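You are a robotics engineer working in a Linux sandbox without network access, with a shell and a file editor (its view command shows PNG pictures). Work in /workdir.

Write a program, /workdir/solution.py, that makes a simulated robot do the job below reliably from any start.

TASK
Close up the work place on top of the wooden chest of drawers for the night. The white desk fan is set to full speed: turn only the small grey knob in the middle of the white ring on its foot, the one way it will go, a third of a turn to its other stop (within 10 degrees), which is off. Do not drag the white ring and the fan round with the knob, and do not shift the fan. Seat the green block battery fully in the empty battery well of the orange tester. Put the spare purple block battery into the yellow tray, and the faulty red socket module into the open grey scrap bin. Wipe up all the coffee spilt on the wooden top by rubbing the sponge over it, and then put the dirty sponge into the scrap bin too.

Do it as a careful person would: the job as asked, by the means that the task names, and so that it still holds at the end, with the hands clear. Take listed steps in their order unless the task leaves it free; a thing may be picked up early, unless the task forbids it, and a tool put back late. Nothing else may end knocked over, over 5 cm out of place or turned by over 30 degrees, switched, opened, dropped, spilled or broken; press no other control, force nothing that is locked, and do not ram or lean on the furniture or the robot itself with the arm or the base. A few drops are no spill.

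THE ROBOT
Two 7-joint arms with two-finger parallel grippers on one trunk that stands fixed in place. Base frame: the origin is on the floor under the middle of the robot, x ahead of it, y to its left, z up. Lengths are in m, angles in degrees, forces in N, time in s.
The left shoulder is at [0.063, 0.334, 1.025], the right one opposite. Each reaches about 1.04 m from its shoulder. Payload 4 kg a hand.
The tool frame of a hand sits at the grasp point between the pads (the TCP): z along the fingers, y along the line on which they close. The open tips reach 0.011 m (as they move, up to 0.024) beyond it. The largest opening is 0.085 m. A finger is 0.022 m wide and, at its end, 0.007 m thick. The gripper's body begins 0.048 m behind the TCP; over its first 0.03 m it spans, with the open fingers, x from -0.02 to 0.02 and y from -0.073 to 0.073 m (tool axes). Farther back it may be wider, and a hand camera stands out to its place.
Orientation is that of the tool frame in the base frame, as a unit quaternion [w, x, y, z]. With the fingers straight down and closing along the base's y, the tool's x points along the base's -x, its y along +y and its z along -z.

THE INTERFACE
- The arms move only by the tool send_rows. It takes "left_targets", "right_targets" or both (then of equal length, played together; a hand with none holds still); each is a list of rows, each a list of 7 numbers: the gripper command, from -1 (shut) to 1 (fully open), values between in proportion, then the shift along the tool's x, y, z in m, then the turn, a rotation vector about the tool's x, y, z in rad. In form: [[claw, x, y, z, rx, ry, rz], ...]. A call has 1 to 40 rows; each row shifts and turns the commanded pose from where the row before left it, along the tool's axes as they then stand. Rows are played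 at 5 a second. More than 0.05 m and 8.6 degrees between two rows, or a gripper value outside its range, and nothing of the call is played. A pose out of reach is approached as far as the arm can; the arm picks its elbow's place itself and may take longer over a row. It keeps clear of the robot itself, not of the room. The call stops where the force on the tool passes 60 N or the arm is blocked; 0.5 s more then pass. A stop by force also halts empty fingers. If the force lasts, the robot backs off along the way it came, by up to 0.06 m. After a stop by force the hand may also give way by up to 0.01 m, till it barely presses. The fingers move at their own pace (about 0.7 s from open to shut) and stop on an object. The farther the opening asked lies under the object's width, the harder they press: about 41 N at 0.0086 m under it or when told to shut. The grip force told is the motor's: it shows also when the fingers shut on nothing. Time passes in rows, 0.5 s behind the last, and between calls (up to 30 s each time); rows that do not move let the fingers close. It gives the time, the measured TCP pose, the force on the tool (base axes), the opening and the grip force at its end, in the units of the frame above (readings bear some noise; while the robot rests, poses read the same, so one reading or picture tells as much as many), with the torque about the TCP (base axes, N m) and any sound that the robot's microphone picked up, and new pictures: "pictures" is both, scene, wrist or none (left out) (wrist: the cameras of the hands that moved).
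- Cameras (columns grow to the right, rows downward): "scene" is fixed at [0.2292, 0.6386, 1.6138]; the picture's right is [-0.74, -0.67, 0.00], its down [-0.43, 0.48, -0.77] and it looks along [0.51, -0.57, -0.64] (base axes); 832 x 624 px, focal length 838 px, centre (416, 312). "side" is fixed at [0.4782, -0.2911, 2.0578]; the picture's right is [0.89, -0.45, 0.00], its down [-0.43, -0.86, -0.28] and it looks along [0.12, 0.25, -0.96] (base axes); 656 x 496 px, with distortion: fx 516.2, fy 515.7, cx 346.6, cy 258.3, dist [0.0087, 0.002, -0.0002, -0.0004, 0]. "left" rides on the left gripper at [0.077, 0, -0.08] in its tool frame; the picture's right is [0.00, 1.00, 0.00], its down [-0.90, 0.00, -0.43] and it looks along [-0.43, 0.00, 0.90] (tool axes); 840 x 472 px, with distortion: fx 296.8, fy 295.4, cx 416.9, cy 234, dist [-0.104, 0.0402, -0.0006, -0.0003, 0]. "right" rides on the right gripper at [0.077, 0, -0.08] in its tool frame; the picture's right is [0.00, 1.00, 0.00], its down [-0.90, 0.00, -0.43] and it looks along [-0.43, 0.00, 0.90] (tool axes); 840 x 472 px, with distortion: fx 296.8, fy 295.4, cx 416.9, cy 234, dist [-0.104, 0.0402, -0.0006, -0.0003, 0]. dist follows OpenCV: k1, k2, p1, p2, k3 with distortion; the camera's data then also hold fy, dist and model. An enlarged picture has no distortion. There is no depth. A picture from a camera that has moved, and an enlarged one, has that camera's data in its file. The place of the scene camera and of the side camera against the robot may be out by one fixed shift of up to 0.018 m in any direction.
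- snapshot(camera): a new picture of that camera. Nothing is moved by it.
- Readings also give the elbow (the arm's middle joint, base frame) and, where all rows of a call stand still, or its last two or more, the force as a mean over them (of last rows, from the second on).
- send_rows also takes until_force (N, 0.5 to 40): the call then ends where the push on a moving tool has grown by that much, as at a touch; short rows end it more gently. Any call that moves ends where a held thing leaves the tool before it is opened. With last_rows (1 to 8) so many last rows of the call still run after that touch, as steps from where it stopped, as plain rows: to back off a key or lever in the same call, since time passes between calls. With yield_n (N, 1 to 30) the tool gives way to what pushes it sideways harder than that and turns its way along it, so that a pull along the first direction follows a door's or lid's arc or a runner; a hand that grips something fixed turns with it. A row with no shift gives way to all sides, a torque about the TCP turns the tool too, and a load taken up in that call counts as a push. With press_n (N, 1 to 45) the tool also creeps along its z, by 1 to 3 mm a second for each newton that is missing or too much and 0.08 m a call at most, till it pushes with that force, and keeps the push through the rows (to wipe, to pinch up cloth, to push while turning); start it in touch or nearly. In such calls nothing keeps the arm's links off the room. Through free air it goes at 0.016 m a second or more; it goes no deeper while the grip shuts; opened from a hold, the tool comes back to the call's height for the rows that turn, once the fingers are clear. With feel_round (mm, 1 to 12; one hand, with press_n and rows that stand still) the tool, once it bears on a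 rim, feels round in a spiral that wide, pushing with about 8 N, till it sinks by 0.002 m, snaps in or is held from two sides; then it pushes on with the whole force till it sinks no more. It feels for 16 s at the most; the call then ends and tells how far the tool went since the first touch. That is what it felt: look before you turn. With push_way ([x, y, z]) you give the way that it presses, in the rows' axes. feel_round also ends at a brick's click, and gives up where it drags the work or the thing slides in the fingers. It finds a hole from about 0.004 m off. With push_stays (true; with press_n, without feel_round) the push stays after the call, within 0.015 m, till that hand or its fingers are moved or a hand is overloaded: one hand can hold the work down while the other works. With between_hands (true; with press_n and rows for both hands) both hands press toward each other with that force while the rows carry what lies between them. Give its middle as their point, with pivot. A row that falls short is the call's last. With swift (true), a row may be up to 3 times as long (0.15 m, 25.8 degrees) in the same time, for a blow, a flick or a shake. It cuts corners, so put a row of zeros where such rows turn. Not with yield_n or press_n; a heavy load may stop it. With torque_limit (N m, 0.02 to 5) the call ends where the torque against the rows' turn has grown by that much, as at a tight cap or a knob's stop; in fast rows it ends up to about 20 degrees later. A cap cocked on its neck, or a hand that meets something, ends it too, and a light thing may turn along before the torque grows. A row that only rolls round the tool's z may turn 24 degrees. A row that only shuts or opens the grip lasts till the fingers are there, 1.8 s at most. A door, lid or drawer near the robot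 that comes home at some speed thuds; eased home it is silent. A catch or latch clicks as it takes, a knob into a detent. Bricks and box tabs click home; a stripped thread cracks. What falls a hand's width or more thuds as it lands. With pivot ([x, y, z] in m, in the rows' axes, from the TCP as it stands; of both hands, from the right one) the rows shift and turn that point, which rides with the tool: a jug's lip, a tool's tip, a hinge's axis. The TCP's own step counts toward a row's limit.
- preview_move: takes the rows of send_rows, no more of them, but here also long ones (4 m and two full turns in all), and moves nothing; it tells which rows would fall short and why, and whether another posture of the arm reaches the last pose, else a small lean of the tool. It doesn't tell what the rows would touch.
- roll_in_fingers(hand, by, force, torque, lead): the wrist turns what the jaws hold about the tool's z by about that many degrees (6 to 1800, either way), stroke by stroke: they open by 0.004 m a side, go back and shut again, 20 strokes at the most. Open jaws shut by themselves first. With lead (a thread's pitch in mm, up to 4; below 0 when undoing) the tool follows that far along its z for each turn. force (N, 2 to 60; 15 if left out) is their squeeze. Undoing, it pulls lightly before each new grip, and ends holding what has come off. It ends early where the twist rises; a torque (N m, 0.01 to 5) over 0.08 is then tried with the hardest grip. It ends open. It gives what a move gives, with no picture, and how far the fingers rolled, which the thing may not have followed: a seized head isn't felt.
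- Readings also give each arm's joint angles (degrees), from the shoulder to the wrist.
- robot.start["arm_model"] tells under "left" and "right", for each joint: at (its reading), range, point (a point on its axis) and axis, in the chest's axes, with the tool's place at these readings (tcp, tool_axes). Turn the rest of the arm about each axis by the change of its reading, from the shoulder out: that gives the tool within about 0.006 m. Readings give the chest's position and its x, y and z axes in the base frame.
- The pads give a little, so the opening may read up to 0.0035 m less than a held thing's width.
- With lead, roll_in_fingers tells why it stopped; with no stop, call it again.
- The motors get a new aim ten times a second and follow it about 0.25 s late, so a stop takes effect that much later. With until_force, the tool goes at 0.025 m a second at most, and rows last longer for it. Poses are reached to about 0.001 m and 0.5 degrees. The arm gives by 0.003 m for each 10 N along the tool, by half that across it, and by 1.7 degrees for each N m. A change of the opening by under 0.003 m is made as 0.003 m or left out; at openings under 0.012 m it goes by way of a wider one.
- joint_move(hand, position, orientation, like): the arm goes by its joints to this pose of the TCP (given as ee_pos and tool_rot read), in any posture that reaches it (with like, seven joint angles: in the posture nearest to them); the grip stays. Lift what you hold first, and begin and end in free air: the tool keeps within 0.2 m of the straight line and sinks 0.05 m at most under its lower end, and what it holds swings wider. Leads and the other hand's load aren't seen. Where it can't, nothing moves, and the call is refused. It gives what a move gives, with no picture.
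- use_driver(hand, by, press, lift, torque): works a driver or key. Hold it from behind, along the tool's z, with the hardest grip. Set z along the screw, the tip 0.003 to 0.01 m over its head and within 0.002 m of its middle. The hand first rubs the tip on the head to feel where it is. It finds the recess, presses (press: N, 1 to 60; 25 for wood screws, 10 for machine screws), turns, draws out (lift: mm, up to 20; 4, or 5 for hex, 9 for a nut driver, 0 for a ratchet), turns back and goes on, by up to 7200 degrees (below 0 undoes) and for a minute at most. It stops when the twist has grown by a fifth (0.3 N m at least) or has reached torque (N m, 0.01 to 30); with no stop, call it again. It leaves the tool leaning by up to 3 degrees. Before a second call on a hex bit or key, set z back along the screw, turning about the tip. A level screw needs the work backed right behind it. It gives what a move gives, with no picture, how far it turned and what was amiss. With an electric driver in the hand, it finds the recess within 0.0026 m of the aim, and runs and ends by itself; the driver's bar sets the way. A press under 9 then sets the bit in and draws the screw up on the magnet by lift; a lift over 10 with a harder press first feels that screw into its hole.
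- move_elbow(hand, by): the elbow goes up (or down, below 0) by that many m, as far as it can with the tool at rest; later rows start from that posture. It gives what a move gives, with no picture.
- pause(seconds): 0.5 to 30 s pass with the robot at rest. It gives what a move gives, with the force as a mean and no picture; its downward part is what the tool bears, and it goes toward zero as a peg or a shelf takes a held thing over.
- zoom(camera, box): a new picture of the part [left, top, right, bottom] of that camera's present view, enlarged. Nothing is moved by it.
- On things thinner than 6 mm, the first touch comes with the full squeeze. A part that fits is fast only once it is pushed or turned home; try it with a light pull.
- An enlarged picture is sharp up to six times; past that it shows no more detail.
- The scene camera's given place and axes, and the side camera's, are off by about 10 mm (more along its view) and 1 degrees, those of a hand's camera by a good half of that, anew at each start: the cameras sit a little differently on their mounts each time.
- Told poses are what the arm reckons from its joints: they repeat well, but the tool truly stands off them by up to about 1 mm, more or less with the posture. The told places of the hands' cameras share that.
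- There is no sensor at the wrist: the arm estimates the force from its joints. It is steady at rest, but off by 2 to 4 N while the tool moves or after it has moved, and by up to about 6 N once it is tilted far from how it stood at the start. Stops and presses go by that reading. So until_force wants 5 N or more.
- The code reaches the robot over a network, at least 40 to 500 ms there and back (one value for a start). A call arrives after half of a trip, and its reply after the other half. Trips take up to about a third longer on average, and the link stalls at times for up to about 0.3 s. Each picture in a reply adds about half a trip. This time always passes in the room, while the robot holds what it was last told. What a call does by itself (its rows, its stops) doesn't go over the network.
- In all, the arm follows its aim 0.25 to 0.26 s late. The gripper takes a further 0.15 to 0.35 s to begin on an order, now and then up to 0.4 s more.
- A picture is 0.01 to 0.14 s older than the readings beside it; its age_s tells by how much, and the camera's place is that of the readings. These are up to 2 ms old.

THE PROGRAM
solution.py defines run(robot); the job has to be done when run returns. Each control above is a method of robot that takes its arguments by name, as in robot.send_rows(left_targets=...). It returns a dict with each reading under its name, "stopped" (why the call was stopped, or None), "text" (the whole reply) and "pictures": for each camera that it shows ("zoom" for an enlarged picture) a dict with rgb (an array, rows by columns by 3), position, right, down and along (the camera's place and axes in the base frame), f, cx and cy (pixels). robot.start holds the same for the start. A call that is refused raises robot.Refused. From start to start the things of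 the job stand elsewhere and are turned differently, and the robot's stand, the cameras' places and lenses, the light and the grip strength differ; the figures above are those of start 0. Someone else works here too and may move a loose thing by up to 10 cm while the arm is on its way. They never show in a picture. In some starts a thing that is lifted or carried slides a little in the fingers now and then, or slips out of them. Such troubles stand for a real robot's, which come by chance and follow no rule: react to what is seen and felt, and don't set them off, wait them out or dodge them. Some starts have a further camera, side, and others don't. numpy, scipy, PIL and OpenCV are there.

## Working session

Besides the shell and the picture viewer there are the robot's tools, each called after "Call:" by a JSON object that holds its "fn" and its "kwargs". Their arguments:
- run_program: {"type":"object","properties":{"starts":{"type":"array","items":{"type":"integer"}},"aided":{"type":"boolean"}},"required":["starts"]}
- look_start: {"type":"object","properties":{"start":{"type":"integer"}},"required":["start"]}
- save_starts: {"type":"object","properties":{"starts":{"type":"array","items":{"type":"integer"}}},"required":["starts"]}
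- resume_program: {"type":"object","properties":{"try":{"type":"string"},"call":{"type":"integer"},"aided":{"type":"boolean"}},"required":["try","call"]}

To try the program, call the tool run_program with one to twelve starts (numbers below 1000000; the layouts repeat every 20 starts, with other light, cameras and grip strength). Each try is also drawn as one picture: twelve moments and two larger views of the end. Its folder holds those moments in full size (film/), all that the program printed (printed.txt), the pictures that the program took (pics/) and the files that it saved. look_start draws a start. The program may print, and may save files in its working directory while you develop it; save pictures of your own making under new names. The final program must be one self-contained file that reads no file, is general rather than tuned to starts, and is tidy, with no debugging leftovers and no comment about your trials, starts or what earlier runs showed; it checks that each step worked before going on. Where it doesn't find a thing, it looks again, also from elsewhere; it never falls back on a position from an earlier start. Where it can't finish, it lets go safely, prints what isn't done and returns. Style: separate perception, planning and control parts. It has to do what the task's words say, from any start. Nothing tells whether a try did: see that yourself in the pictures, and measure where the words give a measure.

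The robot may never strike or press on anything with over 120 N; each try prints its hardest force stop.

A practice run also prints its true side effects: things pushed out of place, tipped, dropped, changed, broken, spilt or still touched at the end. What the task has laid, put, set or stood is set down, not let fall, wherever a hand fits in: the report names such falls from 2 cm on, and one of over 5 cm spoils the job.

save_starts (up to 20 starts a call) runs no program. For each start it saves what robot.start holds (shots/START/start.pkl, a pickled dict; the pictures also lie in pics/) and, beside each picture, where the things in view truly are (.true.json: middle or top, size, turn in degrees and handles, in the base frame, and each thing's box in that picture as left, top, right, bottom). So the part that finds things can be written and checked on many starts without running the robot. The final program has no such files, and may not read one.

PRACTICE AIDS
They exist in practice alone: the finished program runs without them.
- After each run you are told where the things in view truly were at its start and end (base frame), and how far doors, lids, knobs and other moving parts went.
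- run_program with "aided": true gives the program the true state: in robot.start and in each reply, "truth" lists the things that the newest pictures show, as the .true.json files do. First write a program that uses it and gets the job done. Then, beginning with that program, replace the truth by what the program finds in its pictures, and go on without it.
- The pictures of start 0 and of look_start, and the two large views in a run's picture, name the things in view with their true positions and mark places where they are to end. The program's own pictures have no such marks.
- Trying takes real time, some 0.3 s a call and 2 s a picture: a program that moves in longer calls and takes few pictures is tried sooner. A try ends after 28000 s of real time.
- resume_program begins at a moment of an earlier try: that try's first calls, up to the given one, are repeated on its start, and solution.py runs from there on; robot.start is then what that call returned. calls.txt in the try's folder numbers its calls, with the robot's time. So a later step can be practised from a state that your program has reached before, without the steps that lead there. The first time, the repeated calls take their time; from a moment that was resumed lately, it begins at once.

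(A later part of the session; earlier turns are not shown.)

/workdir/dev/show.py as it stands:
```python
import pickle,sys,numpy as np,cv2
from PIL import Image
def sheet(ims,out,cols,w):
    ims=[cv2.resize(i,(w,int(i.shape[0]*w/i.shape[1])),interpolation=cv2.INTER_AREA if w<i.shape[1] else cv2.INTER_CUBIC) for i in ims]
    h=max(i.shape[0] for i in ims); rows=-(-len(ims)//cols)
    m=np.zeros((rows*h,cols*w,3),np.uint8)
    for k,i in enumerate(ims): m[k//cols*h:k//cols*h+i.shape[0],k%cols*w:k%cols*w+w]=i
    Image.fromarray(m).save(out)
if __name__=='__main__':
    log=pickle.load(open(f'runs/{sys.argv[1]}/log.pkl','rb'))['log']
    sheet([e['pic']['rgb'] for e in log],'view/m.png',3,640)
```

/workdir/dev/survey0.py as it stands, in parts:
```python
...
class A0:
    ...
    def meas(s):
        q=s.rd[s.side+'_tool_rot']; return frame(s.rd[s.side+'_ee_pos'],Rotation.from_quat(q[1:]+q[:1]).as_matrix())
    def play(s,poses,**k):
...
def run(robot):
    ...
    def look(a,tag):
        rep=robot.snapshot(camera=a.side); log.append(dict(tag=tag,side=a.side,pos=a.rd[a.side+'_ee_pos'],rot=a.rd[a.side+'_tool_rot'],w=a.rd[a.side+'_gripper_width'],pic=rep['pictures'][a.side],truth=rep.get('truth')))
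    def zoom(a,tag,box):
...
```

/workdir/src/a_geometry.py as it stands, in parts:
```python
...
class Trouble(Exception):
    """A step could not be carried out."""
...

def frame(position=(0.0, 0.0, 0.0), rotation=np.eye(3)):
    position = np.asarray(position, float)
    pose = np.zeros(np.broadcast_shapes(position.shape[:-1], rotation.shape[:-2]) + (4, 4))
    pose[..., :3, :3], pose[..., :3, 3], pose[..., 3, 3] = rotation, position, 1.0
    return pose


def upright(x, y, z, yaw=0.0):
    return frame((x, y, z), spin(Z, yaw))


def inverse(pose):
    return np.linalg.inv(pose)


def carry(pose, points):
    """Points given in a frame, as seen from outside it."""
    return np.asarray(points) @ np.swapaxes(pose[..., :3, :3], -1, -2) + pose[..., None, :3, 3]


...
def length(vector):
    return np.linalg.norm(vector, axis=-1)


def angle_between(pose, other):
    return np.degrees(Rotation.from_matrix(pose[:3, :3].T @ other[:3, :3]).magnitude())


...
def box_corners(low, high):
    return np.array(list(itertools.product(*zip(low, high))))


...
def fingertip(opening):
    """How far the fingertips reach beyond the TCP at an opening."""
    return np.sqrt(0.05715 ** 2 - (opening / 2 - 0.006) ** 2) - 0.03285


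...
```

```bash
cd /workdir; cat > src/b1_views.py <<'E'


# ======================================================================================
# Perception
# ======================================================================================

TABLE_GUESS = 0.84
SEARCH_AREA = (0.46, 1.12), (-0.68, 0.68)
WOOD = np.array([190.0, 155.0, 110.0])


def pose_of(reading, side):
    w, x, y, z = reading[side + '_tool_rot']
    return frame(reading[side + '_ee_pos'], Rotation.from_quat([x, y, z, w]).as_matrix())


def camera_axes(picture):
    axes = np.column_stack([picture['right'], picture['down'], picture['along']])
    return Rotation.from_matrix(axes).as_matrix()


class Mount:
    """Where a hand camera sits in its tool frame: as told, and as calibrated."""

    def __init__(self, start, side):
        picture = start['pictures'][side]
        self.told = inverse(pose_of(start, side)) @ frame(picture['position'], camera_axes(picture))
        self.pose = self.told


class View:
    """A picture of a hand camera, with its geometry and its colours balanced on the wood."""

    def __init__(self, picture, position, opening, mount, gains=None):
        self.rgb, self.opening, self.mount = np.ascontiguousarray(picture['rgb']), opening, mount
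        self.tool = frame(position, camera_axes(picture) @ mount.told[:3, :3].T)
        self.focal = np.array([picture['f'], picture.get('fy', picture['f'])])
        self.centre = np.array([picture['cx'], picture['cy']])
        self.dist = np.array(picture.get('dist', np.zeros(5)), float)
        self.size = np.array(self.rgb.shape[1::-1])
        self.open = self._unhidden()
        self.gains = self._balance() if gains is None else gains
        self.colour = cv2.GaussianBlur(self.rgb.astype(np.float32), (0, 0), 0.6) * self.gains
        self.hue, self.sat, self.val = cv2.split(cv2.cvtColor(self.colour / 255, cv2.COLOR_RGB2HSV))

    @property
    def camera(self):
        return self.tool @ self.mount.pose

    @property
    def eye(self):
        return self.camera[:3, 3]

    def flat(self, points):
        """Points on the camera's unit image plane."""
        local = carry(inverse(self.camera), points)
        return local[..., :2] / np.maximum(local[..., 2:], 1e-3)

    def pixels(self, points):
        flat = np.clip(self.flat(points), -30, 30)
        x, y = flat[..., 0], flat[..., 1]
        k1, k2, p1, p2, k3 = self.dist
        r2 = np.minimum(x * x + y * y, 4.0)
        scale = 1 + r2 * (k1 + r2 * (k2 + r2 * k3))
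        bent = np.stack([x * scale + 2 * p1 * x * y + p2 * (r2 + 2 * x * x),
                         y * scale + 2 * p2 * x * y + p1 * (r2 + 2 * y * y)], -1)
        return bent * self.focal + self.centre

    def unbend(self, pixels):
        """Pixels on the camera's unit image plane."""
        bent = ((np.asarray(pixels, float) - self.centre) / self.focal).reshape(-1, 1, 2)
        return cv2.undistortPointsIter(bent, np.eye(3), self.dist, None, None, (3, 20, 1e-7))[:, 0]

    def onto(self, pixels, height):
        """Where the rays through pixels meet a level plane."""
        return meet_level(self.camera, self.unbend(pixels), height)

    def sample(self, image, points):
        at = self.pixels(points).astype(np.float32)
        rows = at.reshape(-1, at.shape[-2], 2)
        values = cv2.remap(image, rows[..., 0], rows[..., 1], cv2.INTER_LINEAR)
        return values.reshape(at.shape[:-1] + image.shape[2:])

    def shows(self, points):
        return self.sample(self.open, points) == 255

    def _unhidden(self):
        """255 where neither the picture's border nor the hand is in the way."""
        mask = np.zeros(self.rgb.shape[:2], np.uint8)
        mask[2:-2, 2:-2] = 255
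        for part in hand_outline(self.opening):
            between = np.linspace(part[:, None], part[None, :], 6).reshape(-1, 3)
            outline = np.clip(self.pixels(carry(self.tool, between)), -5000, 5000)
            cv2.fillConvexPoly(mask, cv2.convexHull(outline.astype(np.int32)), 0)
        return mask

    def _balance(self):
        points = level_grid(TABLE_GUESS, 0.008)
        rgb = self.sample(self.rgb, points)[self.shows(points)].astype(np.float32)
        red, green, blue = rgb.T
        wood = (red > 1.03 * green) & (red < 1.55 * green) & (green > 1.1 * blue) & (green < 2 * blue)
        if wood.sum() < 30:
            return np.ones(3, np.float32)
        return (WOOD / np.median(rgb[wood], axis=0)).astype(np.float32)


def hand_outline(opening):
    """Convex parts that cover what the camera sees of its own hand, in the tool frame."""
    half, tip = opening / 2, fingertip(opening)
    pad = box_corners((-0.014, half - 0.003, tip - 0.04), (0.014, half + 0.011, tip + 0.003))
    back = box_corners((-0.014, half, tip - 0.013), (0.014, half + 0.018, tip - 0.004))
    knuckle = box_corners((-0.02, half - 0.003, tip - 0.056), (0.021, half + 0.036, tip - 0.04))
    root = box_corners((-0.02, 0.0, -0.08), (0.022, 0.072, -0.056))
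    finger = [pad, np.vstack([back, knuckle]), np.vstack([knuckle, root])]
    return finger + [part * (1, -1, 1) for part in finger]


def meet_level(camera, flat, height):
    rays = np.column_stack([flat, np.ones(len(flat))]) @ camera[:3, :3].T
    return camera[:3, 3] + rays * (height - camera[2, 3]) / np.minimum(rays[:, 2:], -1e-3)


def level_grid(height, step, area=SEARCH_AREA):
    xs, ys = (np.arange(low, high, step) for low, high in area)
    return np.stack(np.meshgrid(xs, ys, [height], indexing='ij'), -1)[:, :, 0]


def disc(radius):
    return cv2.getStructuringElement(cv2.MORPH_ELLIPSE, (2 * radius + 1,) * 2)


# ---- Hand-eye calibration on the grain of the wood ----

GRAIN_STEP = 0.001


def grain_map(view, grid):
    """The table's fine texture as seen from above, and where the view gives it sharply."""
    grey = np.log(view.sample(cv2.cvtColor(view.colour, cv2.COLOR_RGB2GRAY), grid) + 10)
    grain = cv2.GaussianBlur(grey, (0, 0), 0.9) - cv2.GaussianBlur(grey, (0, 0), 6)
    on_table = view.sample((is_wood(view) | is_coffee(view)).astype(np.float32), grid)
    usable = view.shows(grid) & (length(grid - view.eye) < 0.56)
    usable = cv2.erode(usable.astype(np.uint8), np.ones((31, 31)))
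    return grain, usable & (cv2.blur(on_table, (29, 29)) > 0.93)


def match_grain(first, second, half=14, reach=20):
    """Pairs of map cells that show the same patch of wood."""
    (grain, usable), (other, other_usable) = first, second
    both = np.zeros_like(usable)
    inner = (slice(half + reach + 1, -half - reach - 1),) * 2
    both[inner] = (usable & other_usable)[inner]
    spots = cv2.goodFeaturesToTrack(np.clip(grain, -0.08, 0.08), 160, 0.02, 12, mask=both, blockSize=13)
    pairs = []
    for column, row in ([] if spots is None else spots[:, 0].astype(int)):
        def cut(image, size):
            return image[row - size:row + size + 1, column - size:column + size + 1]
        score = cv2.matchTemplate(cut(other, half + reach), cut(grain, half), cv2.TM_CCOEFF_NORMED)
        i, j = np.unravel_index(score.argmax(), score.shape)
        if score[i, j] < 0.65 or min(i, j) < 1 or max(i, j) >= 2 * reach:
            continue
        s = score[i - 1:i + 2, j - 1:j + 2]
        mixed = (s[2, 2] + s[0, 0] - s[0, 2] - s[2, 0]) / 4
        curve = [[s[2, 1] + s[0, 1] - 2 * s[1, 1], mixed], [mixed, s[1, 2] + s[1, 0] - 2 * s[1, 1]]]
        peak = -np.linalg.pinv(curve) @ [(s[2, 1] - s[0, 1]) / 2, (s[1, 2] - s[1, 0]) / 2]
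        if np.abs(peak).max() < 1:
            pairs.append([(row, column), (row + i - reach + peak[0], column + j - reach + peak[1])])
    return np.array(pairs).reshape(-1, 2, 2)


def calibrate(views):
    """Corrects the mounts so that all views agree on the wood; gives the table's height."""
    grid = level_grid(TABLE_GUESS, GRAIN_STEP)
    maps = [grain_map(view, grid) for view in views]
    matches = []
    for pair in itertools.combinations(range(len(views)), 2):
        cells = match_grain(maps[pair[0]], maps[pair[1]])
        if len(cells) > 5:
            points = grid[0, 0] + GRAIN_STEP * np.pad(cells, ((0, 0), (0, 0), (0, 1)))
            matches.append([(k, views[k].flat(points[:, n])) for n, k in enumerate(pair)])
    if len(matches) < 4:
        raise Trouble('the cameras could not be calibrated on the wood')
    mounts = list(dict.fromkeys(view.mount for view in views))
    spread = np.concatenate([[0.003]] + [[0.005] * 3 + [0.015] * 3] * len(mounts)
                            + [[0.0004] * 3 + [0.001] * 3] * len(views))

    def unpack(x):
        steps = (x * spread)[1:].reshape(-1, 6)
        steps = frame(steps[:, :3], Rotation.from_rotvec(steps[:, 3:]).as_matrix())
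        return (TABLE_GUESS + x[0] * spread[0],
                {mount: mount.told @ step for mount, step in zip(mounts, steps)}, steps[len(mounts):])

    def gaps(x):
        height, poses, errors = unpack(x)
        cameras = [view.tool @ error @ poses[view.mount] for view, error in zip(views, errors)]
        return np.vstack([(meet_level(cameras[i], a, height) - meet_level(cameras[j], b, height))[:, :2]
                          * 0.6 / (cameras[i][2, 3] + cameras[j][2, 3] - 2 * height)
                          for (i, a), (j, b) in matches])

    x = np.zeros(len(spread))
    for scale in (0.008, 0.003, 0.0012, 0.0006, 0.0004):
        weights = 1 / (1 + (length(gaps(x))[:, None] / scale) ** 2) / 0.0004
        x = least_squares(lambda x: np.append(gaps(x) * weights, x), x, max_nfev=3).x
    height, poses, _ = unpack(x)
    for mount in mounts:
        mount.pose = poses[mount]
    return height


# ---- Colours ----

def hue_in(view, low, high):
    return (view.hue - low) % 360 < (high - low) % 360


def is_wood(view):
    return hue_in(view, 20, 55) & (view.sat > 0.12) & (view.sat < 0.62) & (view.val > 0.22)


def is_coffee(view):
    return hue_in(view, 10, 36) & (view.sat > 0.62) & (view.val < 0.6)
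E
cat > dev/data.py <<'E'
import pickle,glob,sys,os,time,numpy as np,importlib,cv2
np.set_printoptions(suppress=True,linewidth=200)
sys.path.insert(0,'/workdir/dev')
from show import sheet
def build():
    src=''.join(open(f).read() for f in sorted(glob.glob('/workdir/src/*.py')))
    open('/workdir/dev/built.py','w').write(src); return src
build()
import built as S
RUNS=sorted(glob.glob('/workdir/runs/009_*')+glob.glob('/workdir/runs/010_*'))
def load(run,cal=True):
    d=pickle.load(open(run+'/log.pkl','rb')); M={h:S.Mount(d['start'],h) for h in('left','right')}
    if cal and os.path.exists(run+'/cal.pkl'):
        c=pickle.load(open(run+'/cal.pkl','rb'))
        for h in M: M[h].pose=c[h]
        d['z']=c['z']
    V=[];g=None
    for e in d['log']:
        v=S.View(e['pic'],e['pos'],e['w'],M[e['side']],gains=g if e['tag'].endswith('z') else None); g=v.gains; v.tag=e['tag']; v.truth=e['truth']; V.append(v)
    T={}
    for e in [d['start']]+d['log']:
        for t in e['truth'] or []: T.setdefault((t['name'],tuple(np.round(t.get('centre',t.get('top')),2))),t)
    d.update(M=M,V=V,T=list(T.values())); return d
def tr(d,name): return [t for t in d['T'] if t['name'].endswith(name)]
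E
cat > dev/t1.py <<'E'
from data import *
for r in RUNS:
    d=load(r,False); t=time.time(); z=S.calibrate([v for v in d['V'] if v.tag=='s'])
    pickle.dump(dict(z=z,**{h:m.pose for h,m in d['M'].items()}),open(r+'/cal.pkl','wb'))
    print(r[-3:],round(time.time()-t,1),round(z,4),*[(np.round((m.pose-m.told)[:3,3]*1000,1).tolist(),round(float(S.angle_between(m.pose,m.told)),2)) for m in d['M'].values()],np.round(d['M']['left'].told[:3,3],4),np.round(d['M']['left'].told[:3,2],3),d['V'][0].focal,np.round(d['V'][1].gains,2))
E
cd dev; python3 t1.py
```

```text
101 2.8 0.8421 ([-10.2, -4.1, 6.9], 0.28) ([-2.0, -6.9, 0.5], 0.44) [ 0.0776  0.0002 -0.0798] [-0.431 -0.     0.902] [296.8 295.4] [1.16 1.08 1.06]
102 2.9 0.839 ([6.2, 2.2, -2.1], 0.67) ([-0.3, 0.2, 5.2], 0.25) [ 0.078   0.0002 -0.08  ] [-0.43   0.001  0.903] [296.8 295.4] [1.08 1.   0.99]
103 2.5 0.8402 ([2.4, 5.6, -9.2], 0.48) ([-1.6, -5.3, -4.4], 0.43) [ 0.0757  0.0007 -0.08  ] [-0.432 -0.001  0.902] [296.8 295.4] [1.24 1.09 1.04]
104 2.7 0.8403 ([-0.6, -1.8, 8.1], 0.18) ([4.3, 0.8, 0.6], 0.24) [ 0.0767 -0.0007 -0.0801] [-0.429 -0.     0.903] [296.8 295.4] [1.09 1.06 1.06]
105 2.7 0.8402 ([-0.1, -2.3, -4.6], 0.55) ([-3.8, 1.0, 1.9], 0.38) [ 0.0764 -0.0009 -0.0797] [-0.431 -0.001  0.902] [296.8 295.4] [1.03 1.01 1.02]
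106 2.7 0.8406 ([9.0, -4.7, -5.5], 0.16) ([-5.3, -3.6, 1.9], 0.49) [ 0.0779  0.0004 -0.0797] [-0.431 -0.001  0.902] [296.8 295.4] [1.04 0.99 1.  ]
108 2.9 0.8404 ([-3.3, 6.7, 1.1], 0.38) ([3.9, -2.0, -11.6], 0.37) [ 0.0778 -0.0005 -0.0796] [-0.43   0.001  0.903] [296.8 295.4] [1.08 0.99 0.96]
109 2.5 0.8401 ([-2.6, -0.1, 2.2], 0.47) ([-8.2, -4.3, 13.4], 0.91) [ 0.0772 -0.0014 -0.08  ] [-0.43   0.001  0.903] [296.8 295.4] [1.05 0.99 0.99]
110 2.9 0.8408 ([5.9, 6.7, -1.6], 0.31) ([-1.6, 3.8, 5.7], 0.4) [ 0.0766 -0.0011 -0.08  ] [-0.43   0.001  0.903] [296.8 295.4] [1.01 0.95 0.93]
114 3.0 0.8408 ([-4.1, -4.5, -2.8], 0.54) ([-1.7, -1.9, 11.1], 0.36) [ 0.0778  0.0004 -0.0799] [-0.431 -0.001  0.903] [296.8 295.4] [1.04 0.97 0.96]
115 2.6 0.8408 ([-11.7, -3.8, 2.1], 0.57) ([2.4, 5.7, 2.4], 0.5) [ 0.0783  0.0009 -0.0793] [-0.43   0.002  0.903] [296.8 295.4] [1.11 1.06 1.06]
116 2.8 0.8402 ([2.5, 0.2, -7.8], 0.74) ([1.7, 6.9, 2.0], 0.49) [ 0.0763 -0.0003 -0.0801] [-0.431  0.001  0.903] [296.8 295.4] [0.93 0.88 0.85]
118 2.6 0.8413 ([-1.1, 2.2, -2.6], 0.79) ([-9.1, -8.8, -0.6], 0.52) [ 0.0769 -0.0008 -0.08  ] [-0.432 -0.002  0.902] [296.8 295.4] [1.16 1.14 1.16]
119 2.8 0.8414 ([-1.2, -3.4, 6.4], 0.62) ([0.4, -1.3, 2.9], 0.8) [ 0.0763 -0.0008 -0.0799] [-0.43   0.     0.903] [296.8 295.4] [0.84 0.79 0.79]
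```

```bash
cd /workdir/dev; cat > t2.py <<'E'
from data import *
import matplotlib; matplotlib.use('Agg'); import matplotlib.pyplot as P
acc={}
def add(k,v,pts):
    ok=v.shows(pts)
    if ok.any():
        c=v.sample(v.colour,pts)[ok]; acc.setdefault(k,[]).append(cv2.cvtColor(c[None]/255,cv2.COLOR_RGB2HSV)[0])
rng=np.random.default_rng(0)
def cloud(t,size,n=60): return S.carry(S.upright(*t['centre'],t.get('yaw',0)),(rng.random((n,3))-.5)*size)
for r in RUNS:
    d=load(r)
    for v in d['V']:
        if v.tag!='s': continue
        for t in tr(d,'battery'):
            if 'size' in t and 'centre' in t: add('batt',v,cloud(t,[.044,.024,.015]))
        add('module',v,cloud(tr(d,'module')[0],[.04,.02,.015]))
        add('tray',v,cloud(tr(d,'tray')[0],[.11,.08,.012]))
        add('bin',v,cloud(tr(d,'bin')[0],[.13,.19,.1]))
        add('sponge',v,cloud(tr(d,'sponge')[0],[.045,.045,.03]))
        add('tester',v,cloud(tr(d,'tester')[0],[.12,.09,.03]))
        add('scale',v,cloud(tr(d,'scale')[0],[.14,.18,.01]))
        k=np.array(tr(d,'dial')[0]['centre']); add('knob',v,k+(rng.random((20,3))-.5)*[.02,.02,.01]); add('foot',v,k+[.048,-.013,-.03]+(rng.random((60,3))-.5)*[.12,.12,.01])
        add('wall',v,k+[.32,.4,.1]+(rng.random((60,3))-.5)*[.0,1,.1])
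        add('table',v,k*[1,1,0]+[.08,.41,.84]+(rng.random((300,3))-.5)*[.44,1.1,0])
f,ax=P.subplots(4,6,figsize=(20,11)); ax=ax.ravel()
for i,(k,a) in enumerate(acc.items()):
    a=np.vstack(a); c=np.clip(cv2.cvtColor(a[None],cv2.COLOR_HSV2RGB)[0],0,1); h=(a[:,0]+40)%360-40
    ax[2*i].scatter(h,a[:,1],c=c,s=3); ax[2*i].set_title(k+' hue/sat'); ax[2*i].set_ylim(0,1); ax[2*i].grid()
    ax[2*i+1].scatter(a[:,2],a[:,1],c=c,s=3); ax[2*i+1].set_title(k+' val/sat'); ax[2*i+1].set_ylim(0,1); ax[2*i+1].grid()
P.tight_layout(); P.savefig('../view/m.png',dpi=95)
E
python3 t2.py 2>&1 | tail -3
```

```text
    import matplotlib; matplotlib.use('Agg'); import matplotlib.pyplot as P
    ^^^^^^^^^^^^^^^^^
ModuleNotFoundError: No module named 'matplotlib'
```

View /workdir/view/m.png

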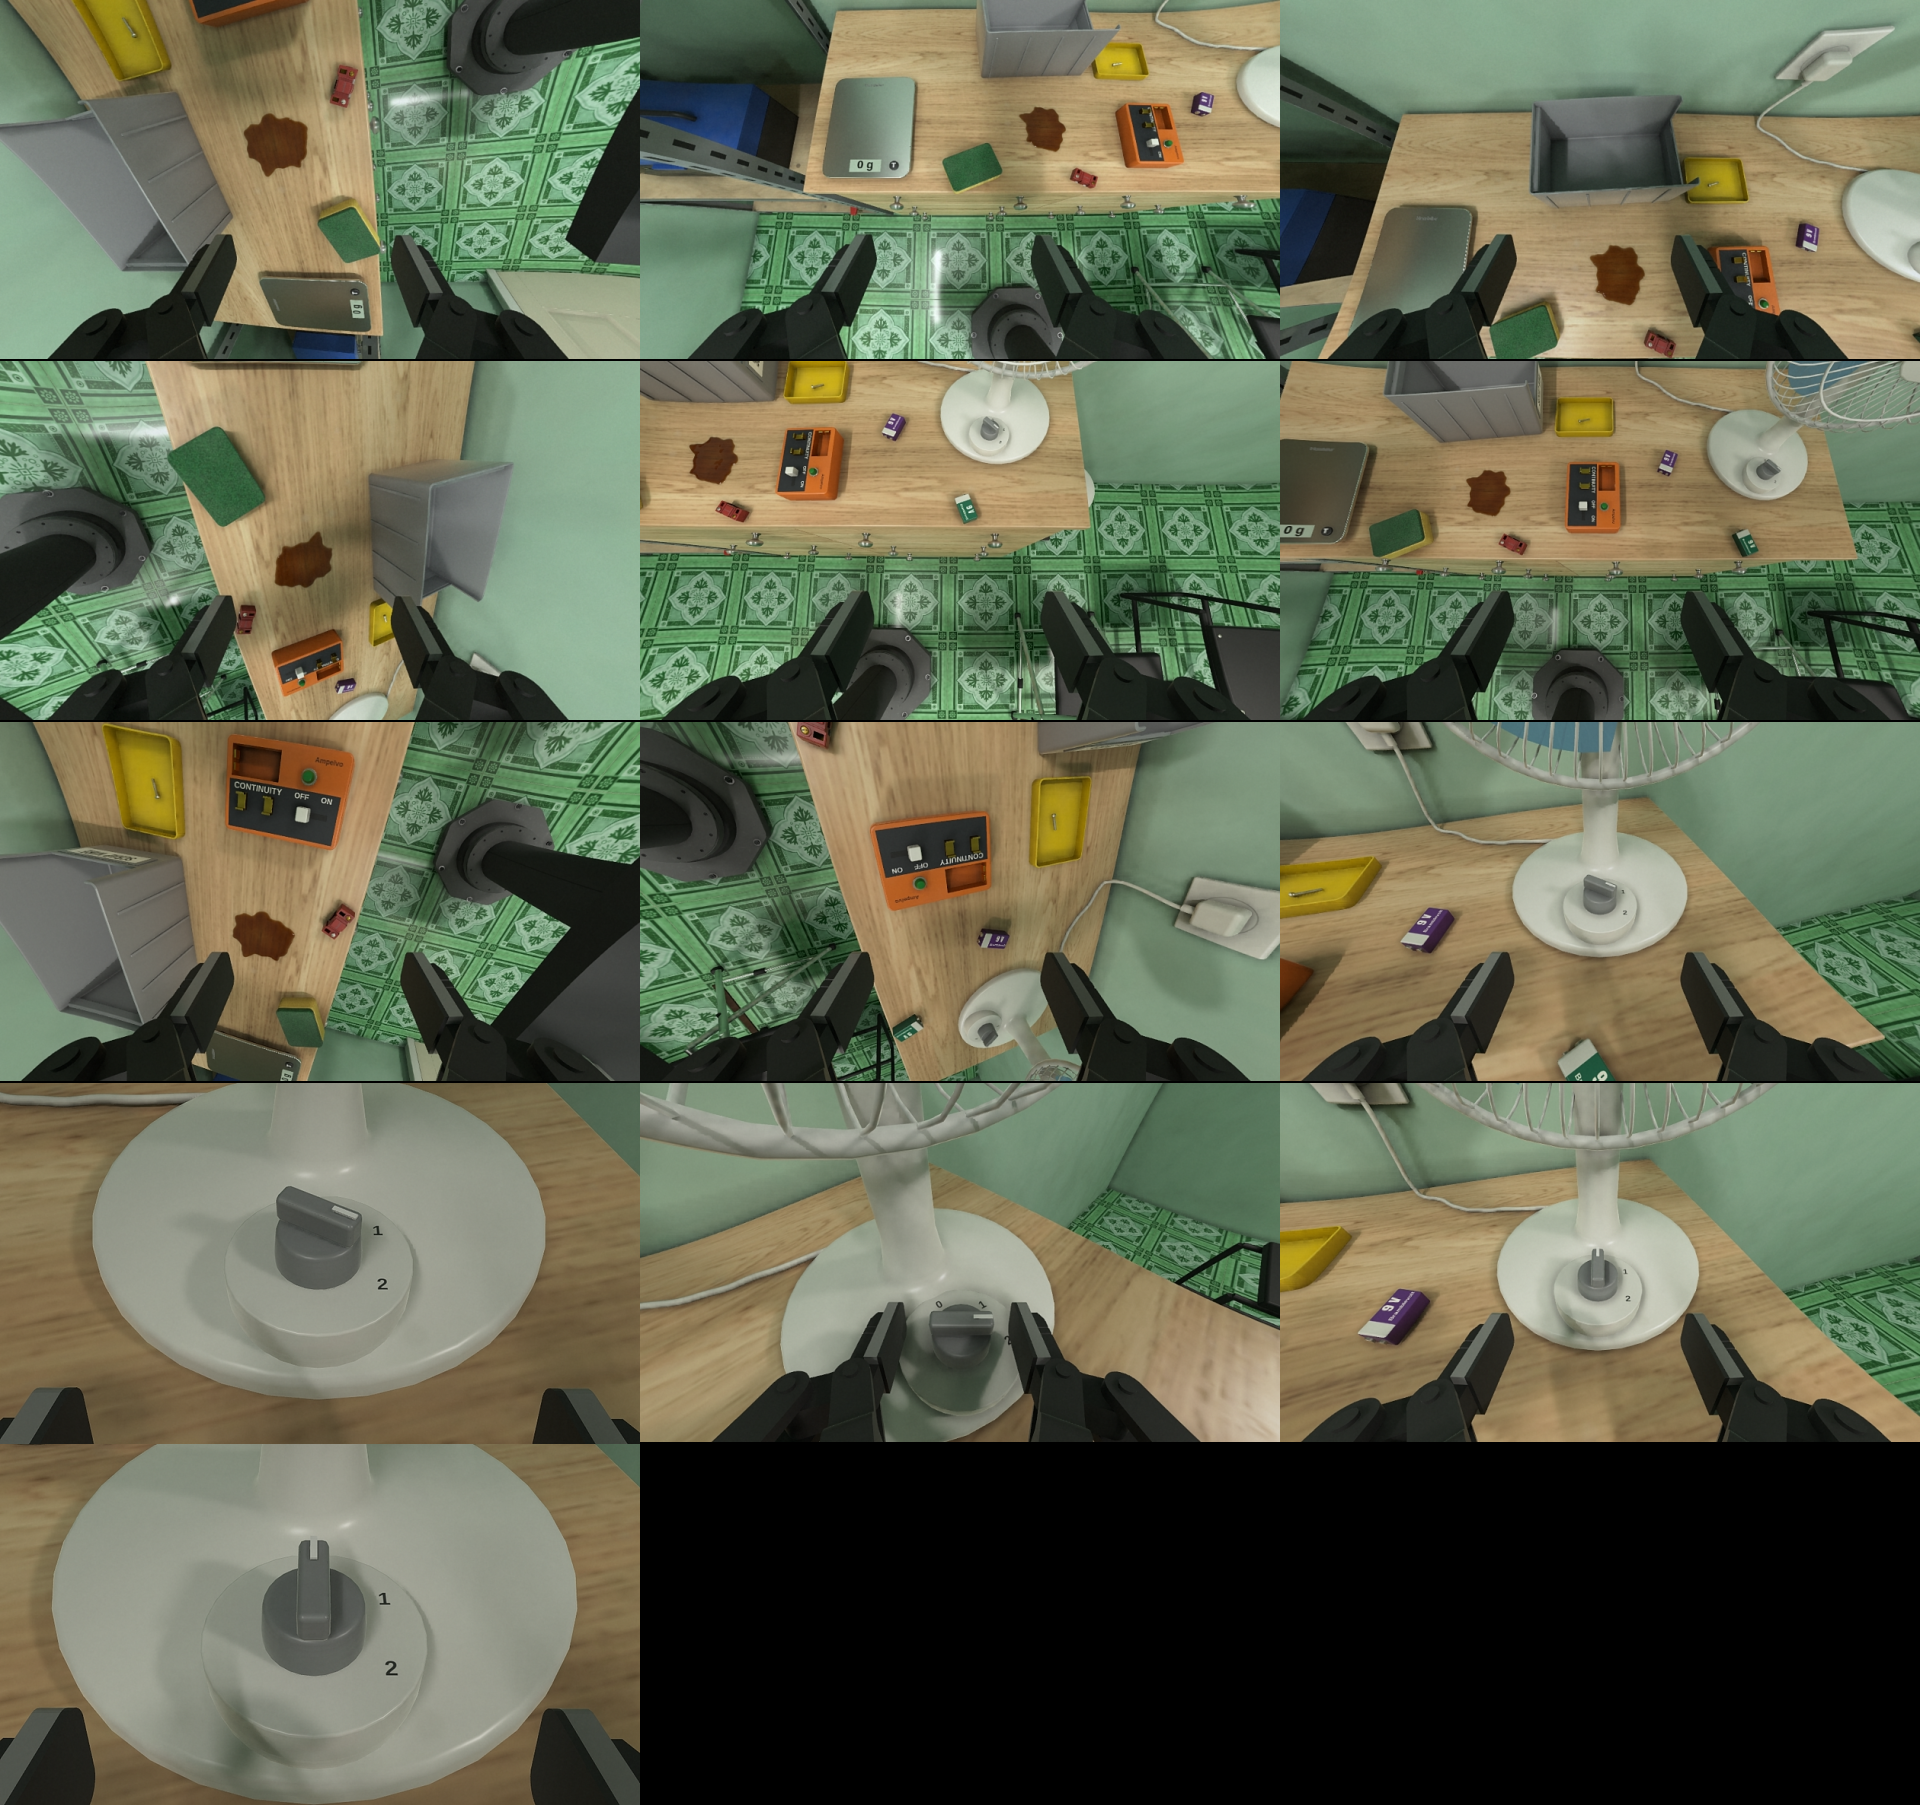

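```bash
cd /workdir/dev; python3 - <<'E'
s=open('t2.py').read()
s=s.replace("import matplotlib; matplotlib.use('Agg'); import matplotlib.pyplot as P\n","")
s=s[:s.index("f,ax=")]+'''
ims=[]
for k,a in acc.items():
    a=np.vstack(a); c=(np.clip(cv2.cvtColor(a[None],cv2.COLOR_HSV2RGB)[0],0,1)*255).astype(np.uint8); h=(a[:,0]+40)%360
    im=np.full((215,580,3),255,np.uint8)
    for x in range(0,361,20): im[:200,x]=200 if x%40 else 150
    for x in range(0,201,20): im[:200,375+x]=200; im[x,:]=200
    for x in range(0,361,40): cv2.putText(im,str(x-40),(max(x-8,0),212),0,.33,(0,0,0))
    y=np.clip(200-a[:,1]*200,0,199).astype(int)
    for dx in (0,1):
      for dy in (0,1):
        im[y+dy,h.astype(int)+dx]=c*0.85; im[y+dy,375+np.clip(a[:,2]*200,0,202).astype(int)+dx]=c*0.85
    cv2.putText(im,k,(280,15),0,.5,(0,0,0)); ims.append(im)
sheet(ims,'../view/m.png',3,580)
'''
open('t2.py','w').write(s)
E
python3 t2.py 2>&1 | tail -3
```

```text
(no output)
```

View /workdir/view/m.png

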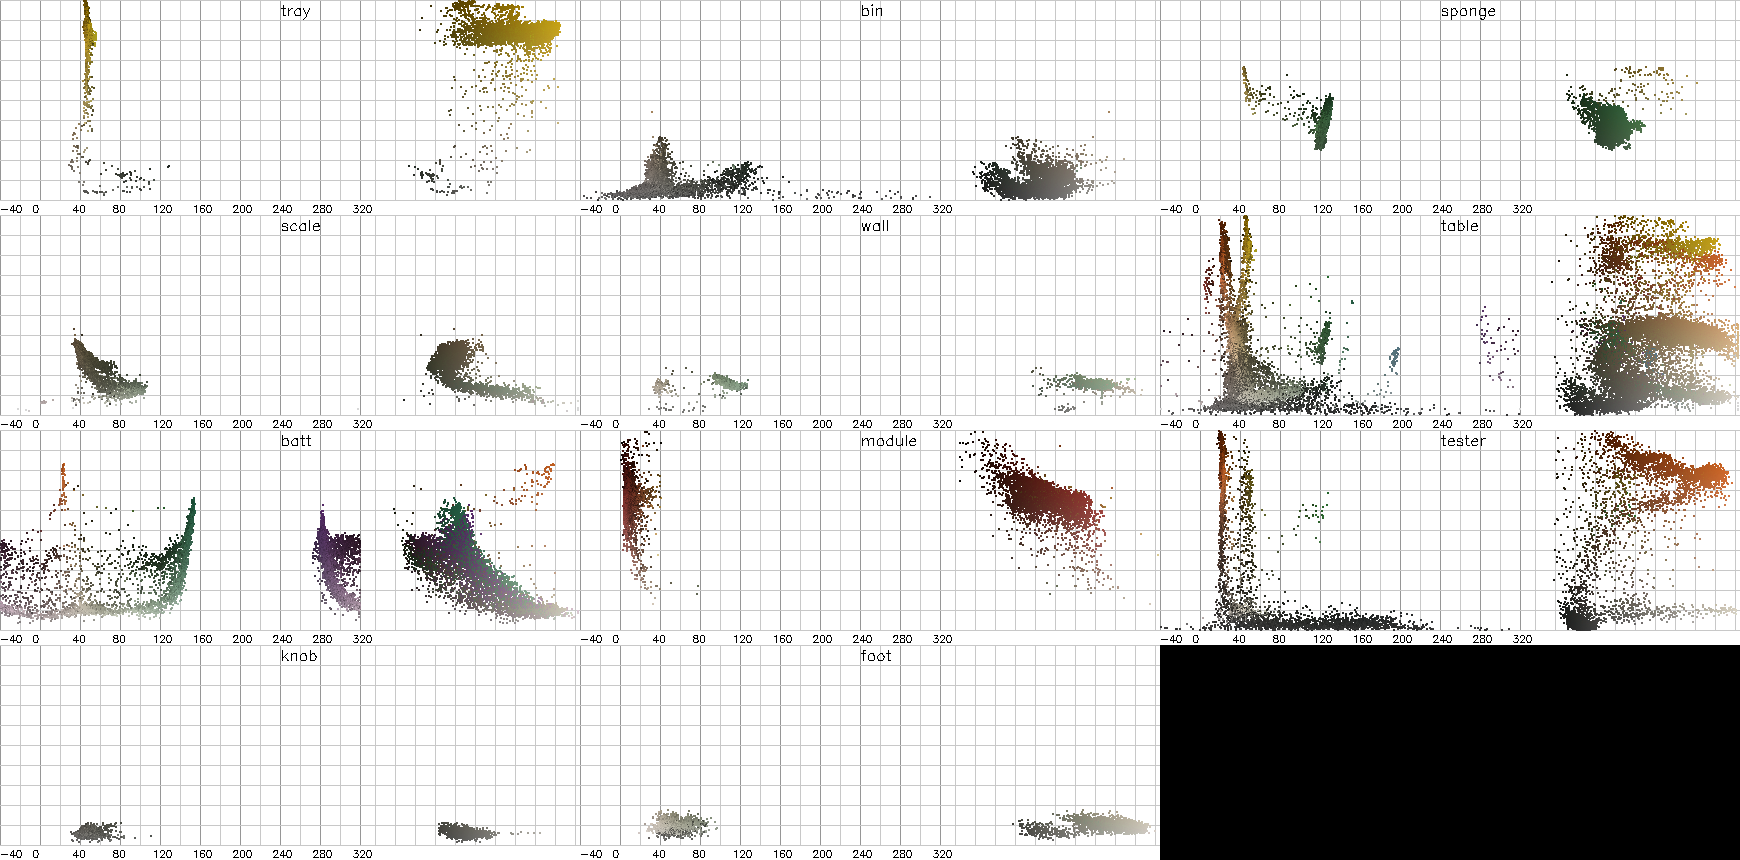

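```bash
cd /workdir; python3 - <<'E'
s=open('src/b1_views.py').read()
s=s[:s.index('# ---- Colours ----')]+'''# ---- Colours ----

def hue_in(view, low, high):
    return (view.hue - low) % 360 < (high - low) % 360


def is_wood(view):
    return hue_in(view, 22, 55) & (view.sat > 0.62 - 0.6 * view.val) & (view.sat > 0.12) & (view.sat < 0.6) \\
        | hue_in(view, 22, 55) & (view.sat > 0.32) & (view.sat < 0.6)


def is_coffee(view):
    return hue_in(view, 14, 38) & (view.sat > 0.6) & (view.val < 0.62)


def is_orange(view):
    return hue_in(view, 16, 32) & (view.sat > 0.6)


def is_yellow(view):
    return hue_in(view, 41, 64) & (view.sat > 0.66)


def is_red(view):
    return hue_in(view, -25, 19) & (view.sat > 0.3)


def is_green(view):
    return hue_in(view, 85, 185) & (view.sat > 0.22)


def is_purple(view):
    return hue_in(view, 245, 350) & (view.sat > 0.18)


def is_black(view):
    return (view.sat < 0.4) & (view.val < 0.45)


def is_white(view):
    return (view.sat < 0.24) & (view.val > 0.45)


def is_grey(view):
    return (view.sat < 0.28) & (view.val < 0.75)
'''
open('src/b1_views.py','w').write(s)
E
cat > dev/t3.py <<'E'
from data import *
ims=[]
for r in RUNS[:14:2]+RUNS[1:2]:
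    d=load(r); V=[v for v in d['V'] if v.tag=='s']; g=S.level_grid(d['z'],0.003)
    seen=sum(v.shows(g)*1. for v in V); w=sum(v.shows(g)*v.sample((S.is_wood(v)|S.is_coffee(v)).astype(np.float32),g) for v in V)
    ims.append(np.repeat((255*w/(seen+.01)).astype(np.uint8)[::-1,::-1,None],3,2))
d=load(RUNS[3])
for v in d['V'][:4]+d['V'][8:12]:
    im=v.rgb.copy(); im[v.open==0]=im[v.open==0]//2+np.uint8([100,0,0]); ims.append(im)
sheet(ims,'../view/m.png',4,454)
E
cd dev; python3 t3.py
```

```text
(no output)
```

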